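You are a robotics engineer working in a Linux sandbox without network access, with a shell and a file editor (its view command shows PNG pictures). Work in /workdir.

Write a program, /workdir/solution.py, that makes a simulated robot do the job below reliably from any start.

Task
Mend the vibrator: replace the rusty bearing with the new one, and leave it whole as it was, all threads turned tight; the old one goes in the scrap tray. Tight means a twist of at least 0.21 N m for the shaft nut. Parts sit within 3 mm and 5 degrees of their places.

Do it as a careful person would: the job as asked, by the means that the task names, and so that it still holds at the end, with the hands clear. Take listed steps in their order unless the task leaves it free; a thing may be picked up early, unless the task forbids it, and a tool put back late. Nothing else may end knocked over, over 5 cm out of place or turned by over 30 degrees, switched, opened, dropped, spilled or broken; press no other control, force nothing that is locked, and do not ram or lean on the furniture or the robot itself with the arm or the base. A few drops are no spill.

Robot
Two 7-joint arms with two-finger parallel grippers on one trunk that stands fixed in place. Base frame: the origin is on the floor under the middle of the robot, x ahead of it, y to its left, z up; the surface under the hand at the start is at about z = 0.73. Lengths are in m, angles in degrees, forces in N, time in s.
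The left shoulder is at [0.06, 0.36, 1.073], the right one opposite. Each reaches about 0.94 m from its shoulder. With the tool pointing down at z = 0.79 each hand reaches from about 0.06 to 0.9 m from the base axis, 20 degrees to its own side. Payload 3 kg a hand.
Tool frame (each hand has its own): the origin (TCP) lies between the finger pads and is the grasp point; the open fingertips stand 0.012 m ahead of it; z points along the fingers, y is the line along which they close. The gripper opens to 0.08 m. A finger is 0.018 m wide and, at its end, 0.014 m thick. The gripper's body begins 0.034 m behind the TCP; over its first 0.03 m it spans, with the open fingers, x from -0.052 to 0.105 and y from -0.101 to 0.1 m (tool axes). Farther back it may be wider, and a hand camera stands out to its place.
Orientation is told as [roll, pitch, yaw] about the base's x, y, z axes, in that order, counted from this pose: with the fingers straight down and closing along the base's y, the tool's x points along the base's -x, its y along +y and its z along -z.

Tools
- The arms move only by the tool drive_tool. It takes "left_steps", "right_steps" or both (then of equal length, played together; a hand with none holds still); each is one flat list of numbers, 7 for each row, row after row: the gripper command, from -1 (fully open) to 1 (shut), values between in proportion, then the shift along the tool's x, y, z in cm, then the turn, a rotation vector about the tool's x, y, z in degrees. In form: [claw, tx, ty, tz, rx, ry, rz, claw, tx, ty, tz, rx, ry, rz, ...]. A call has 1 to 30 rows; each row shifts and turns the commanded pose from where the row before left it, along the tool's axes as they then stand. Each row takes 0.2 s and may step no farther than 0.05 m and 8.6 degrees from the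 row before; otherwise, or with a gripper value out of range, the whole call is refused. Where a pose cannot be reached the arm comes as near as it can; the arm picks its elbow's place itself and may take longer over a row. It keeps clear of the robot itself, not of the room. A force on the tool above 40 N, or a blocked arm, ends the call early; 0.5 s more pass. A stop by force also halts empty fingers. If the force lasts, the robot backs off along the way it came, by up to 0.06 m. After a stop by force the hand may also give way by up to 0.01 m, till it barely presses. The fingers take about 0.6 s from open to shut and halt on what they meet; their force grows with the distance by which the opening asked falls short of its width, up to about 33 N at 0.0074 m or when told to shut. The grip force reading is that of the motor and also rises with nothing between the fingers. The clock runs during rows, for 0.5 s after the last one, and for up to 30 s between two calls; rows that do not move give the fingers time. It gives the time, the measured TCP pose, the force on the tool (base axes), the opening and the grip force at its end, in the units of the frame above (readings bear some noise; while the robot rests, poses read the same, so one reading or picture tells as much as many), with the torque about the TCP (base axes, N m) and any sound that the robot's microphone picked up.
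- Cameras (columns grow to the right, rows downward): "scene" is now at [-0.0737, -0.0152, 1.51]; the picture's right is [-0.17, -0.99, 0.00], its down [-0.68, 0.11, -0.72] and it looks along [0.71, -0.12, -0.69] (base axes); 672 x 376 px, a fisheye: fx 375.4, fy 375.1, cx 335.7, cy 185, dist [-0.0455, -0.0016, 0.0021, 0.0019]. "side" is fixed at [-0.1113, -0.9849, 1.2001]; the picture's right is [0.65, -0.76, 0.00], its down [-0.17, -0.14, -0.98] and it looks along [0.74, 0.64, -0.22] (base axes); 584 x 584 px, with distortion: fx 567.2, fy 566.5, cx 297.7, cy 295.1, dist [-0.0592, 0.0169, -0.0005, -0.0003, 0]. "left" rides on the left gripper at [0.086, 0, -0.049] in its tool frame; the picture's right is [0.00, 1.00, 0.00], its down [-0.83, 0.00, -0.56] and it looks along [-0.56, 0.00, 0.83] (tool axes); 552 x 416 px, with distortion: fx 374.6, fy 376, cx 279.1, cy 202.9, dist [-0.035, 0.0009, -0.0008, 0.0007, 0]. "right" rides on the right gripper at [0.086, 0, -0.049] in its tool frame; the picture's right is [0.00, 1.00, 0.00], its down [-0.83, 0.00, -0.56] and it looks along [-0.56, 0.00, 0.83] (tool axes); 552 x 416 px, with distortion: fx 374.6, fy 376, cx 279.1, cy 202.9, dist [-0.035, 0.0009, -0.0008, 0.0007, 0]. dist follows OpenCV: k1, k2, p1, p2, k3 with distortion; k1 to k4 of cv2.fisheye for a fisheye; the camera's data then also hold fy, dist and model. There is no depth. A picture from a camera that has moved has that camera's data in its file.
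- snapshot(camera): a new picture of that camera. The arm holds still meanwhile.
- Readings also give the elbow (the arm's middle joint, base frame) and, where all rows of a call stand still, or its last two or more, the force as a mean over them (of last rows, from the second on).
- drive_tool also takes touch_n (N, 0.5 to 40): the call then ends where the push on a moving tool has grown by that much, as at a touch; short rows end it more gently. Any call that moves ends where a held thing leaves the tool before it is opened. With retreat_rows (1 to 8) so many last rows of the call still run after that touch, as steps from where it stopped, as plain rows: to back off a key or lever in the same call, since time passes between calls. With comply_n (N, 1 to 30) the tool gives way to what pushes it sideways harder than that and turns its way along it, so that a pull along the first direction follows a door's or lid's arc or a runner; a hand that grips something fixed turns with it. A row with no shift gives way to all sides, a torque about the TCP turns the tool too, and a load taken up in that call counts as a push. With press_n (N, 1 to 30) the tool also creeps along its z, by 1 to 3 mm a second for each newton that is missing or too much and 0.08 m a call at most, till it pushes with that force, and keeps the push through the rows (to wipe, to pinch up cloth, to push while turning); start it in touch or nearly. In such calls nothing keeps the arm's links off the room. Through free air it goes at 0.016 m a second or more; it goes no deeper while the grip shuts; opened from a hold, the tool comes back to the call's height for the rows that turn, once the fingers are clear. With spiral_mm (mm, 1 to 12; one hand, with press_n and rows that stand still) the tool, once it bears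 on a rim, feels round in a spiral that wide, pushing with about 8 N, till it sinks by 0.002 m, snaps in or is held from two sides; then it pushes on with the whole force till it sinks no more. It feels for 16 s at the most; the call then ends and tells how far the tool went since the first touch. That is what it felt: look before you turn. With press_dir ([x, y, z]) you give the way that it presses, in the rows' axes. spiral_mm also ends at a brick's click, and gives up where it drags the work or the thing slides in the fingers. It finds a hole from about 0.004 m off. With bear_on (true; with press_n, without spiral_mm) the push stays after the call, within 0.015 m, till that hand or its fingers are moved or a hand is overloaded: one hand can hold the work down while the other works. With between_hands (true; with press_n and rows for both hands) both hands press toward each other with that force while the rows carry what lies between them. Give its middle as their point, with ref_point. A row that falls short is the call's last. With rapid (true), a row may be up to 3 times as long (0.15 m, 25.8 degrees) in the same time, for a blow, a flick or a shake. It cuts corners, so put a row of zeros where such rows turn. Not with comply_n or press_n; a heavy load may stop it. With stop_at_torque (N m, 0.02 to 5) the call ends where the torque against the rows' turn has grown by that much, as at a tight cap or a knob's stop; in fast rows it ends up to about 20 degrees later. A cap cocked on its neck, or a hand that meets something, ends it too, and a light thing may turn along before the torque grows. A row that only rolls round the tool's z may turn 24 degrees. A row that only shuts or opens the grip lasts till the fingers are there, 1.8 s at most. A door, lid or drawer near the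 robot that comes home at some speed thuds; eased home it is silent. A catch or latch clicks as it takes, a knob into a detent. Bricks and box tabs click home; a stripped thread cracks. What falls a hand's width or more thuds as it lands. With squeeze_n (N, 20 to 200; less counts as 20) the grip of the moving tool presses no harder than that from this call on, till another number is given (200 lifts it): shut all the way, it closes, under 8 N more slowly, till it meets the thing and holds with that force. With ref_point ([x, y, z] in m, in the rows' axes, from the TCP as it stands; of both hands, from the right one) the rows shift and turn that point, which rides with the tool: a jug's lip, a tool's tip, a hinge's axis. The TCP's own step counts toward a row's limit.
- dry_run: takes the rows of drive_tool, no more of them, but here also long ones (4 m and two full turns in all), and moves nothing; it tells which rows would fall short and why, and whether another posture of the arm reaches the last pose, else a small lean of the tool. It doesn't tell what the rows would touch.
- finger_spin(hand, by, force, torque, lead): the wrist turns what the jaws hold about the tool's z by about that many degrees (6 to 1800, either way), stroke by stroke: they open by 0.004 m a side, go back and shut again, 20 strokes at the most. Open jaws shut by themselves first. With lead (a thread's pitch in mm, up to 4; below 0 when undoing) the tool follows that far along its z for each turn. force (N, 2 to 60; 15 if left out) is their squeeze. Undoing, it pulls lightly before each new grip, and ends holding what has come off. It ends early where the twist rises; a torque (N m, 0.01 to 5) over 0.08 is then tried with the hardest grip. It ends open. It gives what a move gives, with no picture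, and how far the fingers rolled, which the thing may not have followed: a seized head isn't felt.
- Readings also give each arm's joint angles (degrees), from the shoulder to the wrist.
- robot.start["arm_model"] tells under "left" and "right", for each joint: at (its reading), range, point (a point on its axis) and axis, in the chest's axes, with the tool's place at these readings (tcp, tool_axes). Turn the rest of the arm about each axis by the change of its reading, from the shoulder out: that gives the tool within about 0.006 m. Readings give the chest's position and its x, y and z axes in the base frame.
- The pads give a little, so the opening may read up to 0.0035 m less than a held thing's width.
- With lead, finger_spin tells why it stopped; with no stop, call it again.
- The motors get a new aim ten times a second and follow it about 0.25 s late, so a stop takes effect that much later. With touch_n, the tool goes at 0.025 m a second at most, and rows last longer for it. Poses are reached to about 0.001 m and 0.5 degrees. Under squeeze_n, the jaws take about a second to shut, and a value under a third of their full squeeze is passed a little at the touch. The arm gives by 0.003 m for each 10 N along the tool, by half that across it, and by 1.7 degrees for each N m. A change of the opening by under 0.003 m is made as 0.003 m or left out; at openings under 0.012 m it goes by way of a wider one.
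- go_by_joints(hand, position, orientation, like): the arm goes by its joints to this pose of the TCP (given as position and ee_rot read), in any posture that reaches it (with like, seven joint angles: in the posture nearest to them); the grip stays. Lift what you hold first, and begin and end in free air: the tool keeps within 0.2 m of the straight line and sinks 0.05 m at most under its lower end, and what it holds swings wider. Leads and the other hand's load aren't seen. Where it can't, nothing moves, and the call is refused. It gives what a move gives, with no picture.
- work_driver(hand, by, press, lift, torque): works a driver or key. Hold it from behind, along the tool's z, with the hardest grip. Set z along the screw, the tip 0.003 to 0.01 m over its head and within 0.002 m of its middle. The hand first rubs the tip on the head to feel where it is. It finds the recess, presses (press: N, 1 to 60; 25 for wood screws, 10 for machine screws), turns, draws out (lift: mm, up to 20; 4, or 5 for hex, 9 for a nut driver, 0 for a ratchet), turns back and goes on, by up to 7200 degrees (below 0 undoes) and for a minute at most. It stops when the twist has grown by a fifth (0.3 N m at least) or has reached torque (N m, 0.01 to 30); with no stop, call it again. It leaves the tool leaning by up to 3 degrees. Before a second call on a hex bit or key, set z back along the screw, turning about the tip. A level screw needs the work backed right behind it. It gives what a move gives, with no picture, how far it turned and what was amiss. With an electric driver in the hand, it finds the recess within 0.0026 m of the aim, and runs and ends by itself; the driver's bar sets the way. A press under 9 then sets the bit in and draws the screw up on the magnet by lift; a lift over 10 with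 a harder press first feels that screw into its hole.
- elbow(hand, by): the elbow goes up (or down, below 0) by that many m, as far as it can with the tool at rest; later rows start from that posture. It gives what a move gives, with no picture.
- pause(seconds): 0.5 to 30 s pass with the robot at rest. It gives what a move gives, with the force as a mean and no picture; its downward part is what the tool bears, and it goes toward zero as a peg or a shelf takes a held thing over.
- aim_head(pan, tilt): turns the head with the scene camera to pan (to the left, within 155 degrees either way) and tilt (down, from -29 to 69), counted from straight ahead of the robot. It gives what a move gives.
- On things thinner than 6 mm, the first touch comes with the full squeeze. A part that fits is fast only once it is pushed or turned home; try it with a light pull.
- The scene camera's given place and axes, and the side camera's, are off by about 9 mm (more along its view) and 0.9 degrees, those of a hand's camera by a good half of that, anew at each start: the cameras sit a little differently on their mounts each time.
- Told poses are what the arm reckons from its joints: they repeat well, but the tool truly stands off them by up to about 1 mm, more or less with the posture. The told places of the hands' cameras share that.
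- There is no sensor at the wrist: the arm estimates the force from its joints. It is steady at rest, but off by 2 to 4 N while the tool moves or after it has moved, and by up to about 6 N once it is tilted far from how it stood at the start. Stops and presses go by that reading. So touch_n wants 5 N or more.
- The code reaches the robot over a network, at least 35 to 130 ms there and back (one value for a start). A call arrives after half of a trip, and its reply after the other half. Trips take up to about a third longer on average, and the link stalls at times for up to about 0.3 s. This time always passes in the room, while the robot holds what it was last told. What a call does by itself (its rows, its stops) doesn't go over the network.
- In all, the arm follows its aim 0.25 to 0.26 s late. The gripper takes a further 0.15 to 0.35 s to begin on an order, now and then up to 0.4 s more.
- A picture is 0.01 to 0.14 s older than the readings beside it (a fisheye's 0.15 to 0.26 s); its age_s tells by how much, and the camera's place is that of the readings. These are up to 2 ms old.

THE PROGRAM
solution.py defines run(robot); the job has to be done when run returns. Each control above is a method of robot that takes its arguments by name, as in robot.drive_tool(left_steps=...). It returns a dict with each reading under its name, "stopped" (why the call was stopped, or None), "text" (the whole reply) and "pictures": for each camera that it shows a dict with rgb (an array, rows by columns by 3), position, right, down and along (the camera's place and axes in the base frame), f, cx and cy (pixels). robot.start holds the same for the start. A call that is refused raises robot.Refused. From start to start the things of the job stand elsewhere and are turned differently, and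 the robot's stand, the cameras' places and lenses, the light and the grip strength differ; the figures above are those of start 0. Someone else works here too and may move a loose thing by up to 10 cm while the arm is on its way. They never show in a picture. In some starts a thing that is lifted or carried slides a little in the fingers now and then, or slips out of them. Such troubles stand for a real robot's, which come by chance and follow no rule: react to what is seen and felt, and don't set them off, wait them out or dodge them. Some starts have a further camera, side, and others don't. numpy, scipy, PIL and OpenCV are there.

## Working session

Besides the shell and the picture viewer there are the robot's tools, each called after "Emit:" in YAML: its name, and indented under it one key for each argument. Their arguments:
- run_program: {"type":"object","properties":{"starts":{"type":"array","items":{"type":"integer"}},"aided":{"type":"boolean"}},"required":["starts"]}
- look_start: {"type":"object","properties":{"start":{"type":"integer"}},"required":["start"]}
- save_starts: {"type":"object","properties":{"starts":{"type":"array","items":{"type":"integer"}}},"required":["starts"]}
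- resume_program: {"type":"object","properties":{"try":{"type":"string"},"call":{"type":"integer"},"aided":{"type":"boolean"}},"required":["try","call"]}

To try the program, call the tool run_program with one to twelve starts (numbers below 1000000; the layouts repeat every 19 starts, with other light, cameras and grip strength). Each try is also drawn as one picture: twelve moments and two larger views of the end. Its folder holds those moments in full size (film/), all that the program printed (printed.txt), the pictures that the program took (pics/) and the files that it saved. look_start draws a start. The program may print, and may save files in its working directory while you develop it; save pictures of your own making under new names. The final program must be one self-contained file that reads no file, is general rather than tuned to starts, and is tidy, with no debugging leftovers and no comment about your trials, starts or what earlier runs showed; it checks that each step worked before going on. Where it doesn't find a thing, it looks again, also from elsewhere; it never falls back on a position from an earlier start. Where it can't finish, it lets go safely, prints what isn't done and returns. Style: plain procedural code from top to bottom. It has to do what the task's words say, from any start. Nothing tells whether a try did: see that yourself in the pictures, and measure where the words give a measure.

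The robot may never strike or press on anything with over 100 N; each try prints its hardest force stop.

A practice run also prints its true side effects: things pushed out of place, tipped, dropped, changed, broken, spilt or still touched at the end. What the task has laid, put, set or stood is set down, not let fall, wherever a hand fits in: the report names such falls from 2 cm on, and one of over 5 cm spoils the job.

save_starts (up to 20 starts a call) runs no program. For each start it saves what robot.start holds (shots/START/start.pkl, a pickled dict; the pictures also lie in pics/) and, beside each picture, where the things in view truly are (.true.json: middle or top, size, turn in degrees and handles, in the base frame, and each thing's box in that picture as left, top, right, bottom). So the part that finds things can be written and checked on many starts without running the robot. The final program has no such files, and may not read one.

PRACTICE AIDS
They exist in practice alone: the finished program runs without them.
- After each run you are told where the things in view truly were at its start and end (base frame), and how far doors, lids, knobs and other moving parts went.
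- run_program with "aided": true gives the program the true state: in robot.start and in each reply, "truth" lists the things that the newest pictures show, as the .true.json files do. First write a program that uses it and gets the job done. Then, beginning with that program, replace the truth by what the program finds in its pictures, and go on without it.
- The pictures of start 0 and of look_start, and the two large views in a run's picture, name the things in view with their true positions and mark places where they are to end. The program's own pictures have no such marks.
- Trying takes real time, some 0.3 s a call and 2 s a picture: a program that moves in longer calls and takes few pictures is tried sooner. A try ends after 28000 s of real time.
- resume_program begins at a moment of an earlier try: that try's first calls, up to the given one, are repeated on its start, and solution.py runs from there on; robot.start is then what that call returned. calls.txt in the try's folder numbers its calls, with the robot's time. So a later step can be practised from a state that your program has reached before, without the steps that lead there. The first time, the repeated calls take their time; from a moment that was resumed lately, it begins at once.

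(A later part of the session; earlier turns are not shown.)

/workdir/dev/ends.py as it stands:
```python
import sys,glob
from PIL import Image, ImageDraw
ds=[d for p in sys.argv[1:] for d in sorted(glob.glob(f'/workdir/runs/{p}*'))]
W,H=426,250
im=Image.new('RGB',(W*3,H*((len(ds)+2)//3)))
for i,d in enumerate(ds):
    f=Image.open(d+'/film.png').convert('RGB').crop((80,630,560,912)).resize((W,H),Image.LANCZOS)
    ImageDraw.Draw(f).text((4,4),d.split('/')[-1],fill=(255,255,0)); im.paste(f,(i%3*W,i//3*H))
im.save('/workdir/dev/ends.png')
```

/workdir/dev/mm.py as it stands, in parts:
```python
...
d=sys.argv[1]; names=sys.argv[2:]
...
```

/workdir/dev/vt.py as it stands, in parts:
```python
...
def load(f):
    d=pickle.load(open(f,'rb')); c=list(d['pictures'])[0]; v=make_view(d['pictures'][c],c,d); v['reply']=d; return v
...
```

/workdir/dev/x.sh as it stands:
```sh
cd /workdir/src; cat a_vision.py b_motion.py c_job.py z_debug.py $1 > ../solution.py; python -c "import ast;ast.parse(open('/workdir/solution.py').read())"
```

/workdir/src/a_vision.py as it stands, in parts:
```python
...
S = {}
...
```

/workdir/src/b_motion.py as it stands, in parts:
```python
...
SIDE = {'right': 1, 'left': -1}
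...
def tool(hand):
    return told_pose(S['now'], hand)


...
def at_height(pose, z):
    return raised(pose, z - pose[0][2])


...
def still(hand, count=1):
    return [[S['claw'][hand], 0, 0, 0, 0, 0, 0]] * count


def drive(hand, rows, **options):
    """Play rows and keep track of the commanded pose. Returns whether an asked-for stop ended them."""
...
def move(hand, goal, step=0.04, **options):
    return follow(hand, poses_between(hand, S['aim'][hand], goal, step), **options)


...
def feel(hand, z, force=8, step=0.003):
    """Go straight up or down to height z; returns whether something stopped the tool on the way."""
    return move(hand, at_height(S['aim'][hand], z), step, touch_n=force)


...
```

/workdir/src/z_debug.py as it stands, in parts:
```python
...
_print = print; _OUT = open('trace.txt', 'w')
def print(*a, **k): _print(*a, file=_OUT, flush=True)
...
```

```bash
cd /workdir; python dev/ends.py 060; ls runs/060_start4017/film; sed -n 20,90p runs/060_start4017/calls.txt | awk '{printf "%s; ", $0}'; echo; ls runs/060_start4017/pics | grep png | head -50 | tr '\n' ' '; cat dev/mm.py
```

```text
00_0s.png
01_34s.png
02_100s.png
03_137s.png
04_199s.png
05_284s.png
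06_395s.png
07_532s.png
08_627s.png
09_680s.png
10_840s.png
11_892s.png
20 34.9 s snapshot; 21 37.3 s drive_tool; 22 38.3 s drive_tool; 23 40.5 s drive_tool; 24 40.5 s snapshot; 25 42.2 s drive_tool; 26 44.8 s drive_tool; 27 48.6 s drive_tool; 28 53.2 s drive_tool; 29 54.6 s drive_tool; 30 57.8 s drive_tool; 31 59.9 s drive_tool; 32 60.0 s snapshot; 33 62.4 s drive_tool; 34 62.5 s snapshot; 35 64.9 s drive_tool; 36 65.0 s snapshot; 37 95.1 s snapshot; 38 98.2 s drive_tool; 39 98.2 s snapshot; 40 99.5 s drive_tool; 41 100.5 s drive_tool; 42 102.8 s drive_tool; 43 104.2 s drive_tool; 44 107.2 s drive_tool; 45 107.3 s snapshot; 46 111.8 s drive_tool; 47 113.1 s drive_tool; 48 114.3 s drive_tool; 49 114.4 s snapshot; 50 114.7 s snapshot; 51 118.9 s drive_tool; 52 119.0 s snapshot; 53 120.6 s drive_tool; 54 121.6 s drive_tool; 55 122.6 s drive_tool; 56 123.6 s drive_tool; 57 125.8 s drive_tool; 58 125.9 s snapshot; 59 128.1 s drive_tool; 60 129.1 s drive_tool; 61 130.1 s drive_tool; 62 131.8 s drive_tool; 63 137.4 s drive_tool; 64 141.2 s drive_tool; 65 142.2 s drive_tool; 66 143.4 s drive_tool; 67 146.8 s drive_tool; 68 150.6 s drive_tool; 69 152.0 s drive_tool; 70 155.3 s drive_tool; 71 159.1 s drive_tool; 72 160.1 s drive_tool; 73 161.7 s drive_tool; 74 165.1 s drive_tool; 75 168.9 s drive_tool; 76 169.9 s drive_tool; 77 170.9 s drive_tool; 78 171.9 s drive_tool; 79 173.3 s drive_tool; 80 176.7 s drive_tool; 81 180.6 s drive_tool; 82 181.6 s drive_tool; 83 183.0 s drive_tool; 84 186.4 s drive_tool; 85 189.9 s drive_tool; 86 191.3 s drive_tool; 87 194.7 s drive_tool; 88 198.6 s drive_tool; 89 199.6 s drive_tool; 90 200.6 s drive_tool; 
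000_left.png 000_right.png 000_scene.png 000_side.png 006_scene.png 008_right.png 011_right.png 013_right.png 016_right.png 018_right.png 020_right.png 024_right.png 025_scene.png 030_right.png 041_right.png 043_right.png 046_right.png 047_scene.png 049_right.png 057_right.png 062_right.png 063_scene.png 065_right.png 072_right.png 127_right.png 130_right.png 134_right.png 138_right.png 140_right.png 143_right.png 145_right.png 146_scene.png 148_right.png 153_right.png 158_right.png 159_scene.png 164_right.png 170_right.png 174_right.png 175_scene.png 180_right.png 188_right.png 192_right.png 193_scene.png 199_right.png 206_right.png 208_right.png 212_right.png 213_scene.png 219_right.png import sys
from PIL import Image, ImageDraw
d=sys.argv[1]; names=sys.argv[2:]
W,H=(414,312) if len(names)<=9 else (318,240); C=3 if len(names)<=9 else 4
im=Image.new('RGB',(W*C,H*((len(names)+C-1)//C)))
import glob
for i,n in enumerate(names):
    f=Image.open(glob.glob(f'/workdir/runs/{d}/pics/{n}_*.png')[0]).convert('RGB').resize((W,H),Image.LANCZOS); ImageDraw.Draw(f).text((4,4),n,fill=(255,255,0)); im.paste(f,(i%C*W,i//C*H))
im.save('/workdir/dev/m.png')
```

View /workdir/runs/060_start4017/film.png

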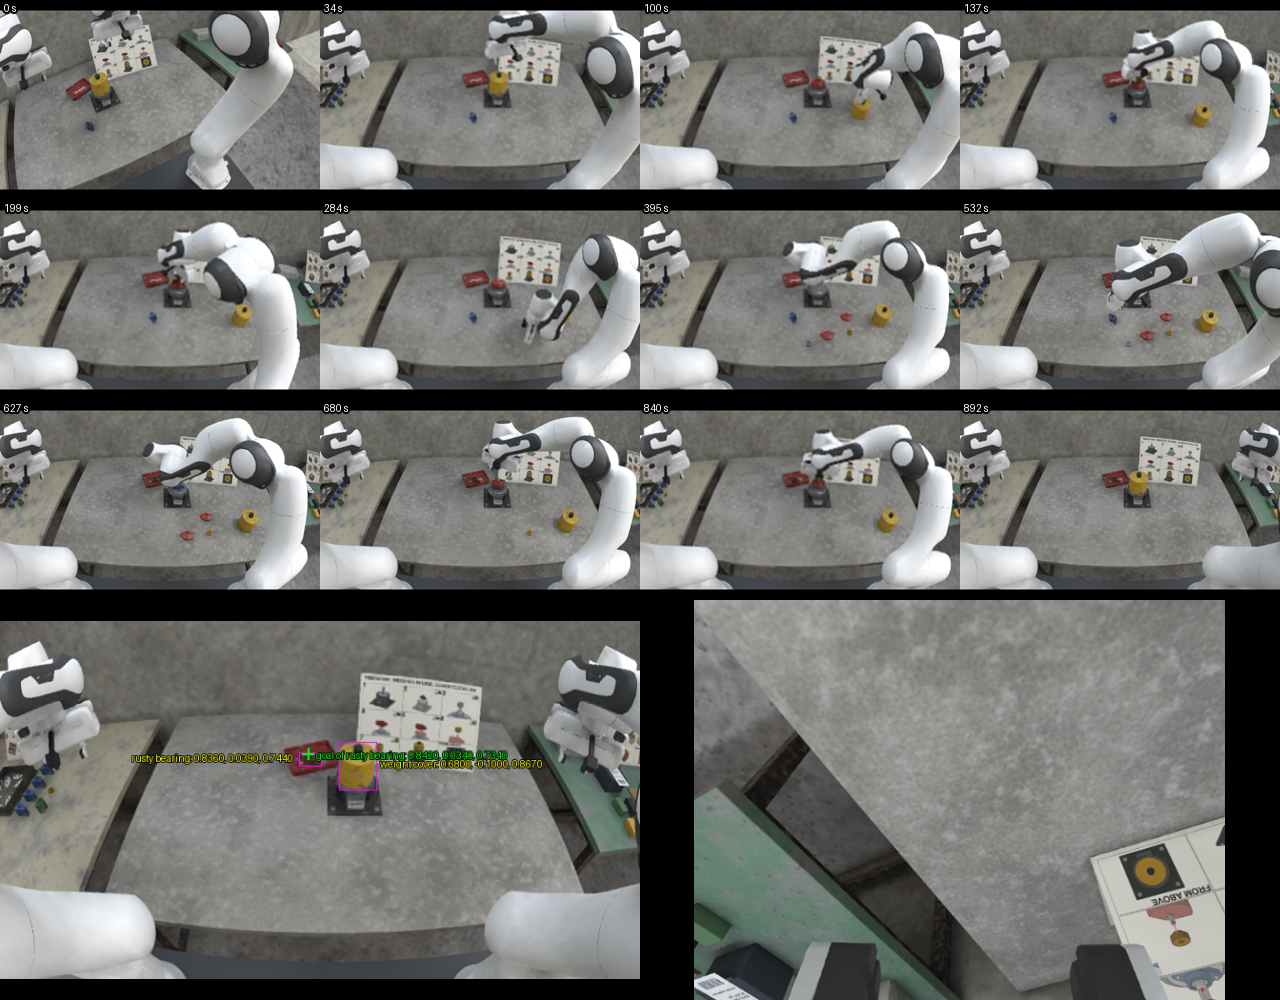

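View /workdir/dev/ends.png

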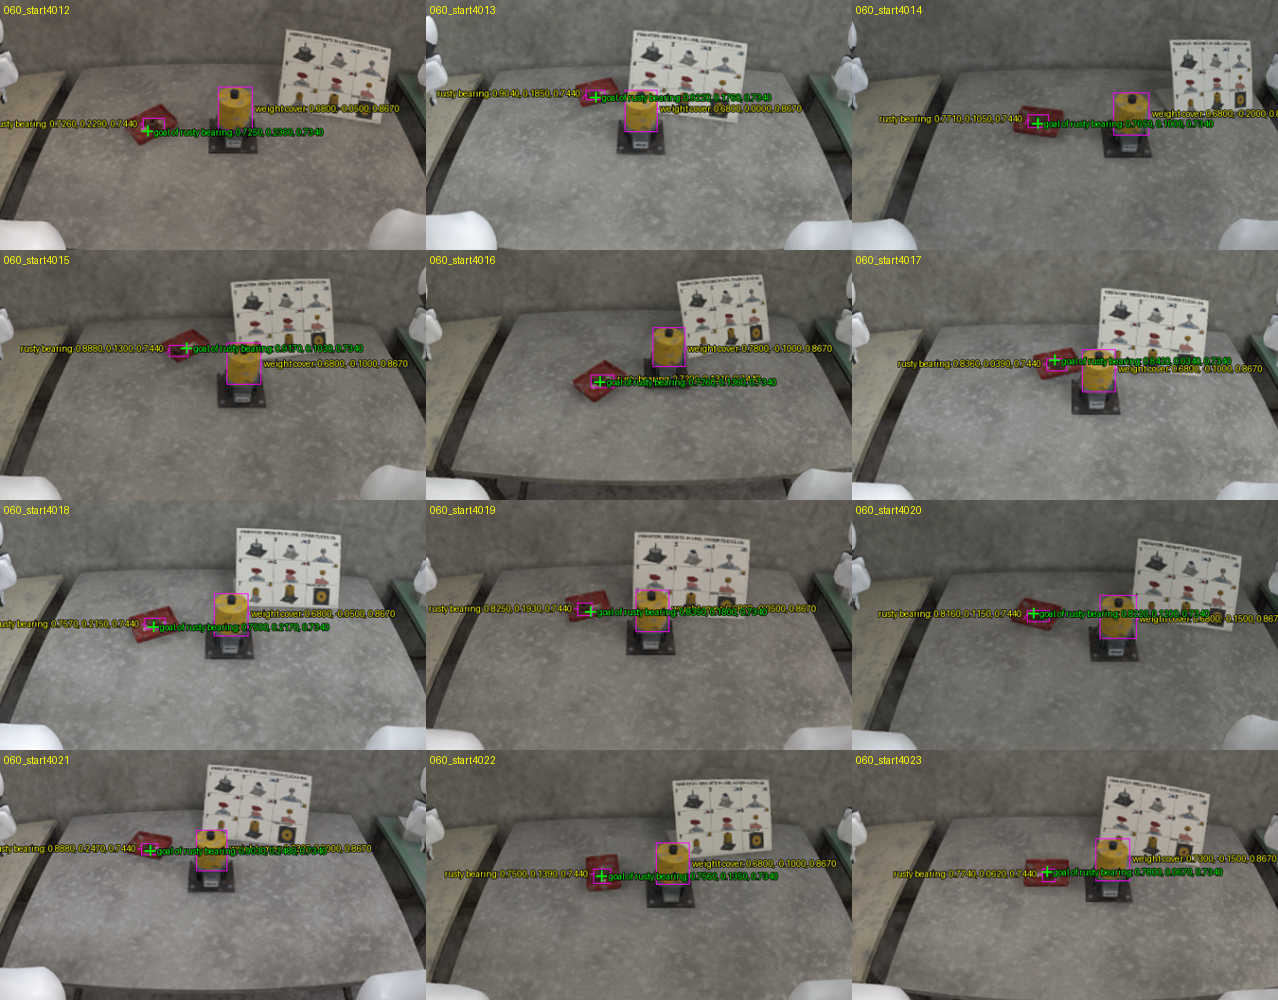

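```bash
cd /workdir; sed -n 108,140p runs/060_start4017/calls.txt | awk '{printf "%s; ", $0}'; echo; python dev/mm.py 060_start4017 127 130 134 138 140 143 145 146 148; for n in 127 130 134 138 140 143 145 148; do python -c "
import json,glob;d=json.load(open(glob.glob('/workdir/runs/060_start4017/pics/${n}_*.json')[0]));print($n,{k:d[k] for k in ('position','along') if k in d})"; done
```

```text
108 237.7 s drive_tool; 109 237.8 s snapshot; 110 242.0 s drive_tool; 111 243.4 s drive_tool; 112 244.6 s drive_tool; 113 244.7 s snapshot; 114 248.9 s drive_tool; 115 249.0 s snapshot; 116 251.4 s drive_tool; 117 251.4 s snapshot; 118 253.8 s drive_tool; 119 253.9 s snapshot; 120 266.8 s snapshot; 121 271.9 s drive_tool; 122 272.0 s snapshot; 123 273.2 s drive_tool; 124 275.6 s drive_tool; 125 277.0 s drive_tool; 126 279.0 s drive_tool; 127 279.1 s snapshot; 128 284.2 s drive_tool; 129 285.6 s drive_tool; 130 286.7 s drive_tool; 131 286.8 s snapshot; 132 287.1 s snapshot; 133 290.6 s drive_tool; 134 291.6 s drive_tool; 135 292.6 s drive_tool; 136 295.6 s drive_tool; 137 295.7 s snapshot; 138 296.8 s drive_tool; 139 298.4 s drive_tool; 140 300.8 s drive_tool; 
127 {'position': [0.4935, -0.1759, 0.8132], 'along': [-0.4882, -0.2851, -0.8249]}
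130 {'position': [0.4942, -0.1766, 0.8146], 'along': [-0.4794, -0.2777, -0.8326]}
134 {'position': [0.4938, -0.1767, 0.8141], 'along': [-0.4797, -0.2773, -0.8324]}
138 {'position': [0.4942, -0.1763, 0.8557], 'along': [-0.4795, -0.2774, -0.8325]}
140 {'position': [0.4961, -0.3812, 1.0032], 'along': [-0.2356, 0.5089, -0.8279]}
143 {'position': [0.5892, -0.2802, 1.0033], 'along': [-0.5286, 0.1933, -0.8266]}
145 {'position': [0.5833, -0.144, 1.0035], 'along': [-0.509, -0.2339, -0.8284]}
148 {'position': [0.382, -0.2952, 0.8553], 'along': [0.2488, 0.5008, -0.8291]}
```

View /workdir/dev/m.png

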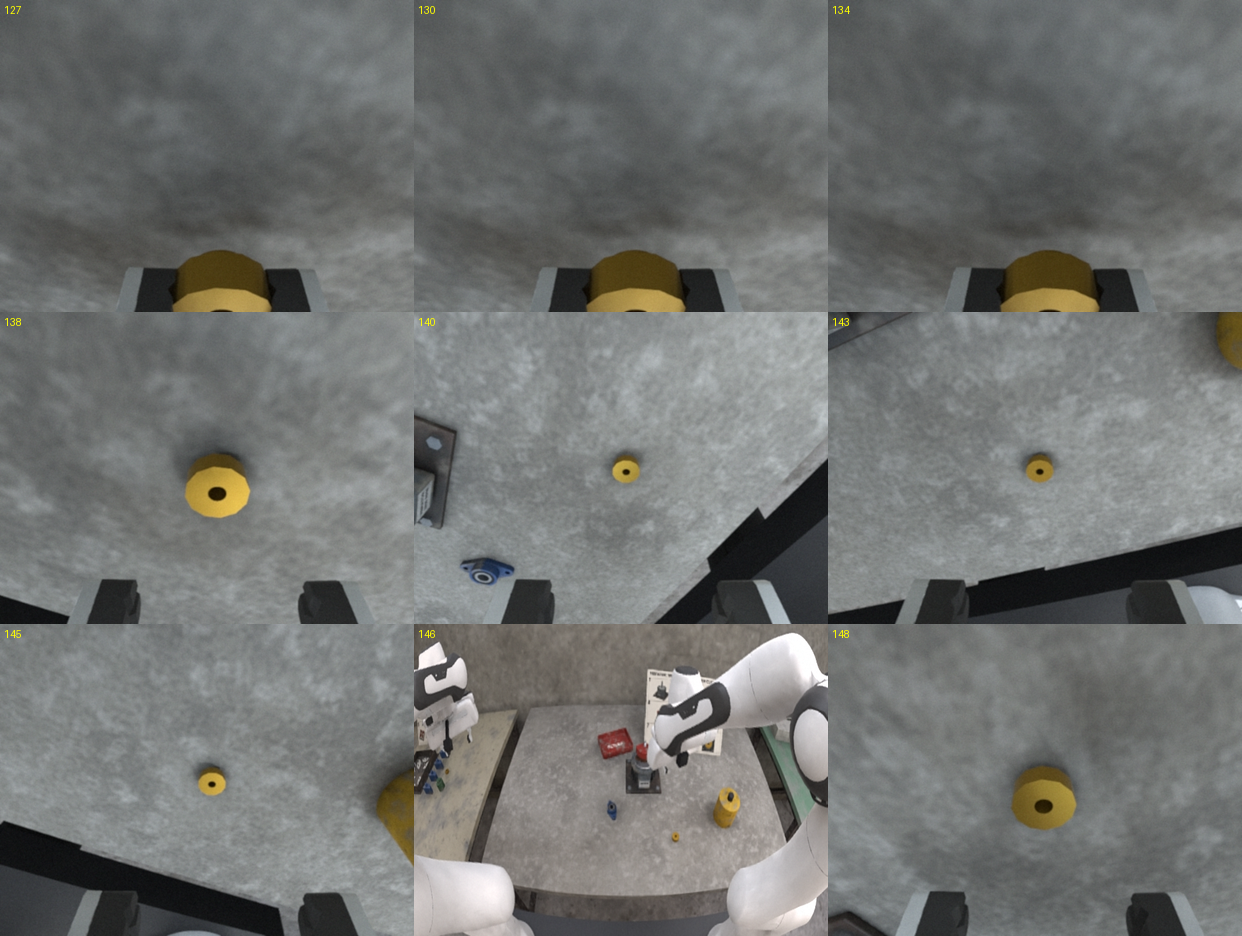

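```bash
cd /workdir; sed -n 92,110p runs/060_start4017/calls.txt | awk '{printf "%s; ", $0}'; echo; grep -h "passed its limit" runs/0[345]*/trace.txt | grep -v "^Trouble" | awk '{print $3}' | sort | uniq -c | sort -rn | head -20
```

```text
92 203.0 s drive_tool; 93 206.4 s drive_tool; 94 209.9 s drive_tool; 95 210.9 s drive_tool; 96 211.9 s drive_tool; 97 213.3 s drive_tool; 98 216.7 s drive_tool; 99 217.7 s drive_tool; 100 219.3 s drive_tool; 101 220.7 s drive_tool; 102 225.7 s drive_tool; 103 225.8 s snapshot; 104 230.7 s drive_tool; 105 232.1 s drive_tool; 106 232.2 s snapshot; 107 236.2 s drive_tool; 108 237.7 s drive_tool; 109 237.8 s snapshot; 110 242.0 s drive_tool; 
      7 follow<travel<fingertips_over<drag_clear
      7 follow<move<settle<pick_up
      3 follow<follow<move<feel
      2 follow<move<feel<lower_onto
      2 follow<follow<travel<search
      2 follow<follow<move<sweep
      1 follow<travel<thread_on<put_on
      1 follow<travel<set_down<restage
      1 follow<follow<travel<set_down
      1 follow<follow<move<drag_clear
```

```bash
cd /workdir; grep -H -B3 "feel<lower_onto.*passed its limit" runs/0[345]*/trace.txt | cut -c1-330; cat > dev/res2.py <<'E'

def _run(robot):
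    S.update({'robot': robot, 'now': dict(robot.start), 'claw': {'left': -1, 'right': 1}, 'heard': [], 'mount': {}, 'white': {}, 'at': {}, 'held': {}, 'stack': []})
    S['aim'] = {h: tool(h) for h in SIDE}
    _print(robot.start['right_position'], robot.start['right_wrist_force'], robot.start['right_joint angles'])
    z0 = tool('right')[0][2]
    for k in range(3):
        try: feel('right', z0 - 0.032, 7, 0.0012)
        except RuntimeError as e: _print('ERR', e)
        _print(S['now']['text'][:900] if k == 0 else (S['now']['stopped'], S['now']['right_position'], S['now']['right_wrist_force']))
        move('right', at_height(S['aim']['right'], z0))
    move('right', at_height(S['aim']['right'], z0 - 0.012))
    for k in range(12):
        drive('right', [[1, 0, 0, 0.1, 0, 0, 0]] + still('right', 2))
        _print(round(S['aim']['right'][0][2], 4), S['now']['right_position'], S['now']['right_wrist_force'], S['now']['right_opening'])
        if S['now']['right_wrist_force'][2] > 25: break
E
sh dev/x.sh /workdir/dev/res2.py
```

```text
runs/037_start225/trace.txt-#90 [171] look<check_hold<check_hold<set_down PIC right
runs/037_start225/trace.txt-        T shaft nut [0.419, -0.22, 0.756] -172.0 0
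runs/037_start225/trace.txt-      held nut [419.3, -220.5, 747.7] yaw -146.3 tilt 0.3  change [0.0, 0.2, -0.1] yaw 4.2 tilt 0.3
runs/037_start225/trace.txt:#91 [174] follow<move<feel<lower_onto r n=17 {'touch_n': 7} p [0.4191, -0.2209, 0.7461] e [0.1, 0.0, -150.6] F [-0.6, -4.1, 1.6] Mz 0.04 o 0.0274 g 41.1 stopped in row 11 (right hand): the force on the tool passed its limit at 40 N (the readings are from after the stop);  is now the measured one
--
runs/037_start225/trace.txt-#93 [176] look<check_hold<check_hold<set_down PIC right
runs/037_start225/trace.txt-        T shaft nut [0.42, -0.22, 0.757] -172.0 0
runs/037_start225/trace.txt-      held nut [420.4, -220.0, 748.4] yaw -143.9 tilt 0.4  change [-0.0, -0.0, 0.0] yaw 2.4 tilt 0.0
runs/037_start225/trace.txt:#94 [178] follow<move<feel<lower_onto r n=18 {'touch_n': 7} p [0.4201, -0.2203, 0.7462] e [0.1, 0.0, -150.6] F [1.7, -0.8, 1.8] Mz 0.18 o 0.0274 g 41.2 stopped in row 12 (right hand): the force on the tool passed its limit at 40 N (the readings are from after the stop);  is now the measured one
```

Emit:
resume_program:
  try: "060_start4017"
  call: 103

```text
start 4017: the program ran to its end; ended at 256 s after 19 calls; force stops 0; side effects: vb nut is still touched; picture: runs/061_start4017/film.png
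truly, at the start (base frame, m): new bearing middle [0.528, 0.04, 0.74], turned 17.0 degrees; weight cover middle [0.68, -0.1, 0.867], turned -90.0 degrees; scrap tray top [0.842, 0.034, 0.734], turned -70.0 degrees
truly, at the end (base frame, m): new bearing middle [0.528, 0.04, 0.74], turned 17.0 degrees; half-moon weight middle [0.668, -0.1, 0.855], turned -90.0 degrees; half-moon weight middle [0.668, -0.1, 0.867], turned -90.0 degrees; shaft nut middle [0.42, -0.22, 0.738], turned -172.0 degrees; weight cover middle [0.5, -0.46, 0.786], turned -90.0 degrees; rusty bearing middle [0.68, -0.1, 0.827], turned -90.0 degrees; scrap tray top [0.842, 0.034, 0.734], turned -70.0 degrees
[0.4191, -0.2199, 0.764] [-0.5, -0.1, -0.9] [3.4, 19.7, 11.0, 154.4, -30.0, 7.5, -166.7]
time_s: 230.1
left_position: [0.42, 0.5602, 1.1127]
left_ee_rot: [0.1, -0.1, 29.1]
left_wrist_force: [0.1, 1.3, -1.4]
left_moment: [-0.19, 0.01, 0.23]
left_opening: 0.0799
left_gripper_force: 0.0
left_joint angles: [-11.8, -26.6, -15.3, 138.5, -7.5, 67.5, 6.4]
left_elbow: [-0.0132, 0.3669, 1.3909]
right_position: [0.419, -0.2196, 0.746]
right_ee_rot: [0.0, -0.2, -149.6]
right_wrist_force: [-1.1, 0.3, -0.7]
right_moment: [0.07, -0.02, 0.06]
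right_opening: 0.0271
right_gripper_force: 36.0
right_joint angles: [9.1, 23.2, 5.5, 153.2, -30.0, 4.4, -166.4]
right_elbow: [0.256, -0.321, 1.3311]
right joints allow a turn about the tool's z of: [360.0, -70.0]
chest position: [0.0, 0.0, 1.0728]
chest axes: [[1.0, 0.0, 0.0], [0.0, 1.0, 0.0], [0.0, 0.0, 1.0]]
head pan, tilt: [-0.1, 47.0]
stopped in row 18 (right hand): the force on the tool changed by as much as was asked; the commanded pose now lies 
("stopped in row 17 (right hand): the force on the tool changed by as much as was asked; the commanded pose now lies on the row's line, as far along as the tool got", [0.4193, -0.22, 0.7458], [-0.4, 0.1, 0.2])
("stopped in row 18 (right hand): the force on the tool changed by as much as was asked; the commanded pose now lies on the row's line, as far along as the tool got", [0.419, -0.22, 0.746], [-1.1, -1.1, -0.4])
0.751 [0.4191, -0.2203, 0.7511] [-0.8, -0.4, -0.9] 0.0274
0.75 [0.4192, -0.2204, 0.7501] [0.0, -0.4, -2.0] 0.0274
0.749 [0.4191, -0.2203, 0.749] [-0.6, 0.0, -1.3] 0.0274
0.748 [0.4193, -0.2202, 0.7477] [0.4, -0.5, 0.3] 0.0274
0.747 [0.4193, -0.2203, 0.7465] [-0.6, -0.5, -0.7] 0.0274
0.746 [0.4193, -0.2202, 0.7465] [-0.7, -0.6, -0.7] 0.0274
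0.745 [0.4192, -0.2203, 0.7459] [-0.8, -0.6, 1.4] 0.0274
0.744 [0.4192, -0.2203, 0.7459] [-1.6, -1.1, 5.7] 0.0274
0.743 [0.4192, -0.2202, 0.7459] [-1.7, -1.5, 8.1] 0.0274
0.742 [0.4192, -0.2202, 0.7459] [-3.7, -2.0, 12.0] 0.0274
0.741 [0.4193, -0.2202, 0.7459] [-3.3, -2.0, 14.5] 0.0274
0.74 [0.4193, -0.2202, 0.7459] [-4.2, -2.9, 16.9] 0.0274
```

```bash
cd /workdir; cp dev/final_v8.py solution.py
```

```text
(no output)
```

```bash
cd /workdir; cmp solution.py runs/060_start4023/solution.py && cmp solution.py runs/059_start4000/solution.py && echo identical; python - <<'E'
import ast, collections
t=ast.parse(open('/workdir/solution.py').read())
used=collections.Counter(n.id for n in ast.walk(t) if isinstance(n,ast.Name) and isinstance(n.ctx,ast.Load))
defs=[n.name for n in ast.walk(t) if isinstance(n,ast.FunctionDef)]
consts=[x.id for n in t.body if isinstance(n,ast.Assign) for tg in n.targets for x in ast.walk(tg) if isinstance(x,ast.Name)]
imps=[a.asname or a.name for n in t.body if isinstance(n,(ast.Import,ast.ImportFrom)) for a in n.names]
print('unused:',[d for d in defs+consts+imps if not used[d]])
E
grep -n -i "truth\|pickle\|debug\|todo\|trial\|open(" solution.py; grep -n "^ *#" solution.py | grep -v -- "-----"; cat runs/059*/printed.txt runs/060*/printed.txt | sed 's/stopped in row.*hand): //' | cut -c1-70 | sort | uniq -c; grep -l "left the tool" runs/059*/printed.txt runs/060*/printed.txt | wc -l
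```

```text
identical
unused: ['run']
984:# How high on its axis a part is gripped, its width there, and the tool's pitch at the motor:
985:# over the spacer and the bearing an upright hand would meet the end of the shaft.
1003:        # A fallen cover is taken above the middle of its knob, and outside the rim that may overhang it.
1152:        # It stands on the tip of its flange: bear on that, and draw it over toward its underside.
1340:# The weights have play on the shaft and the nut drags them along, so they are set this far ahead.
     24 The vibrator is mended.
      2 Trouble with the cover: the held thing left the tool.
      3 Trouble with the lower weight: the held thing left the tool.
      4 Trouble with the new bearing: the held thing left the tool.
      2 Trouble with the nut: the force on the tool passed its limit at 40 N (
      1 Trouble with the nut: the held thing left the tool.
      1 Trouble with the spacer: the held thing left the tool.
      3 Trouble with the upper weight: the held thing left the tool.
9
```

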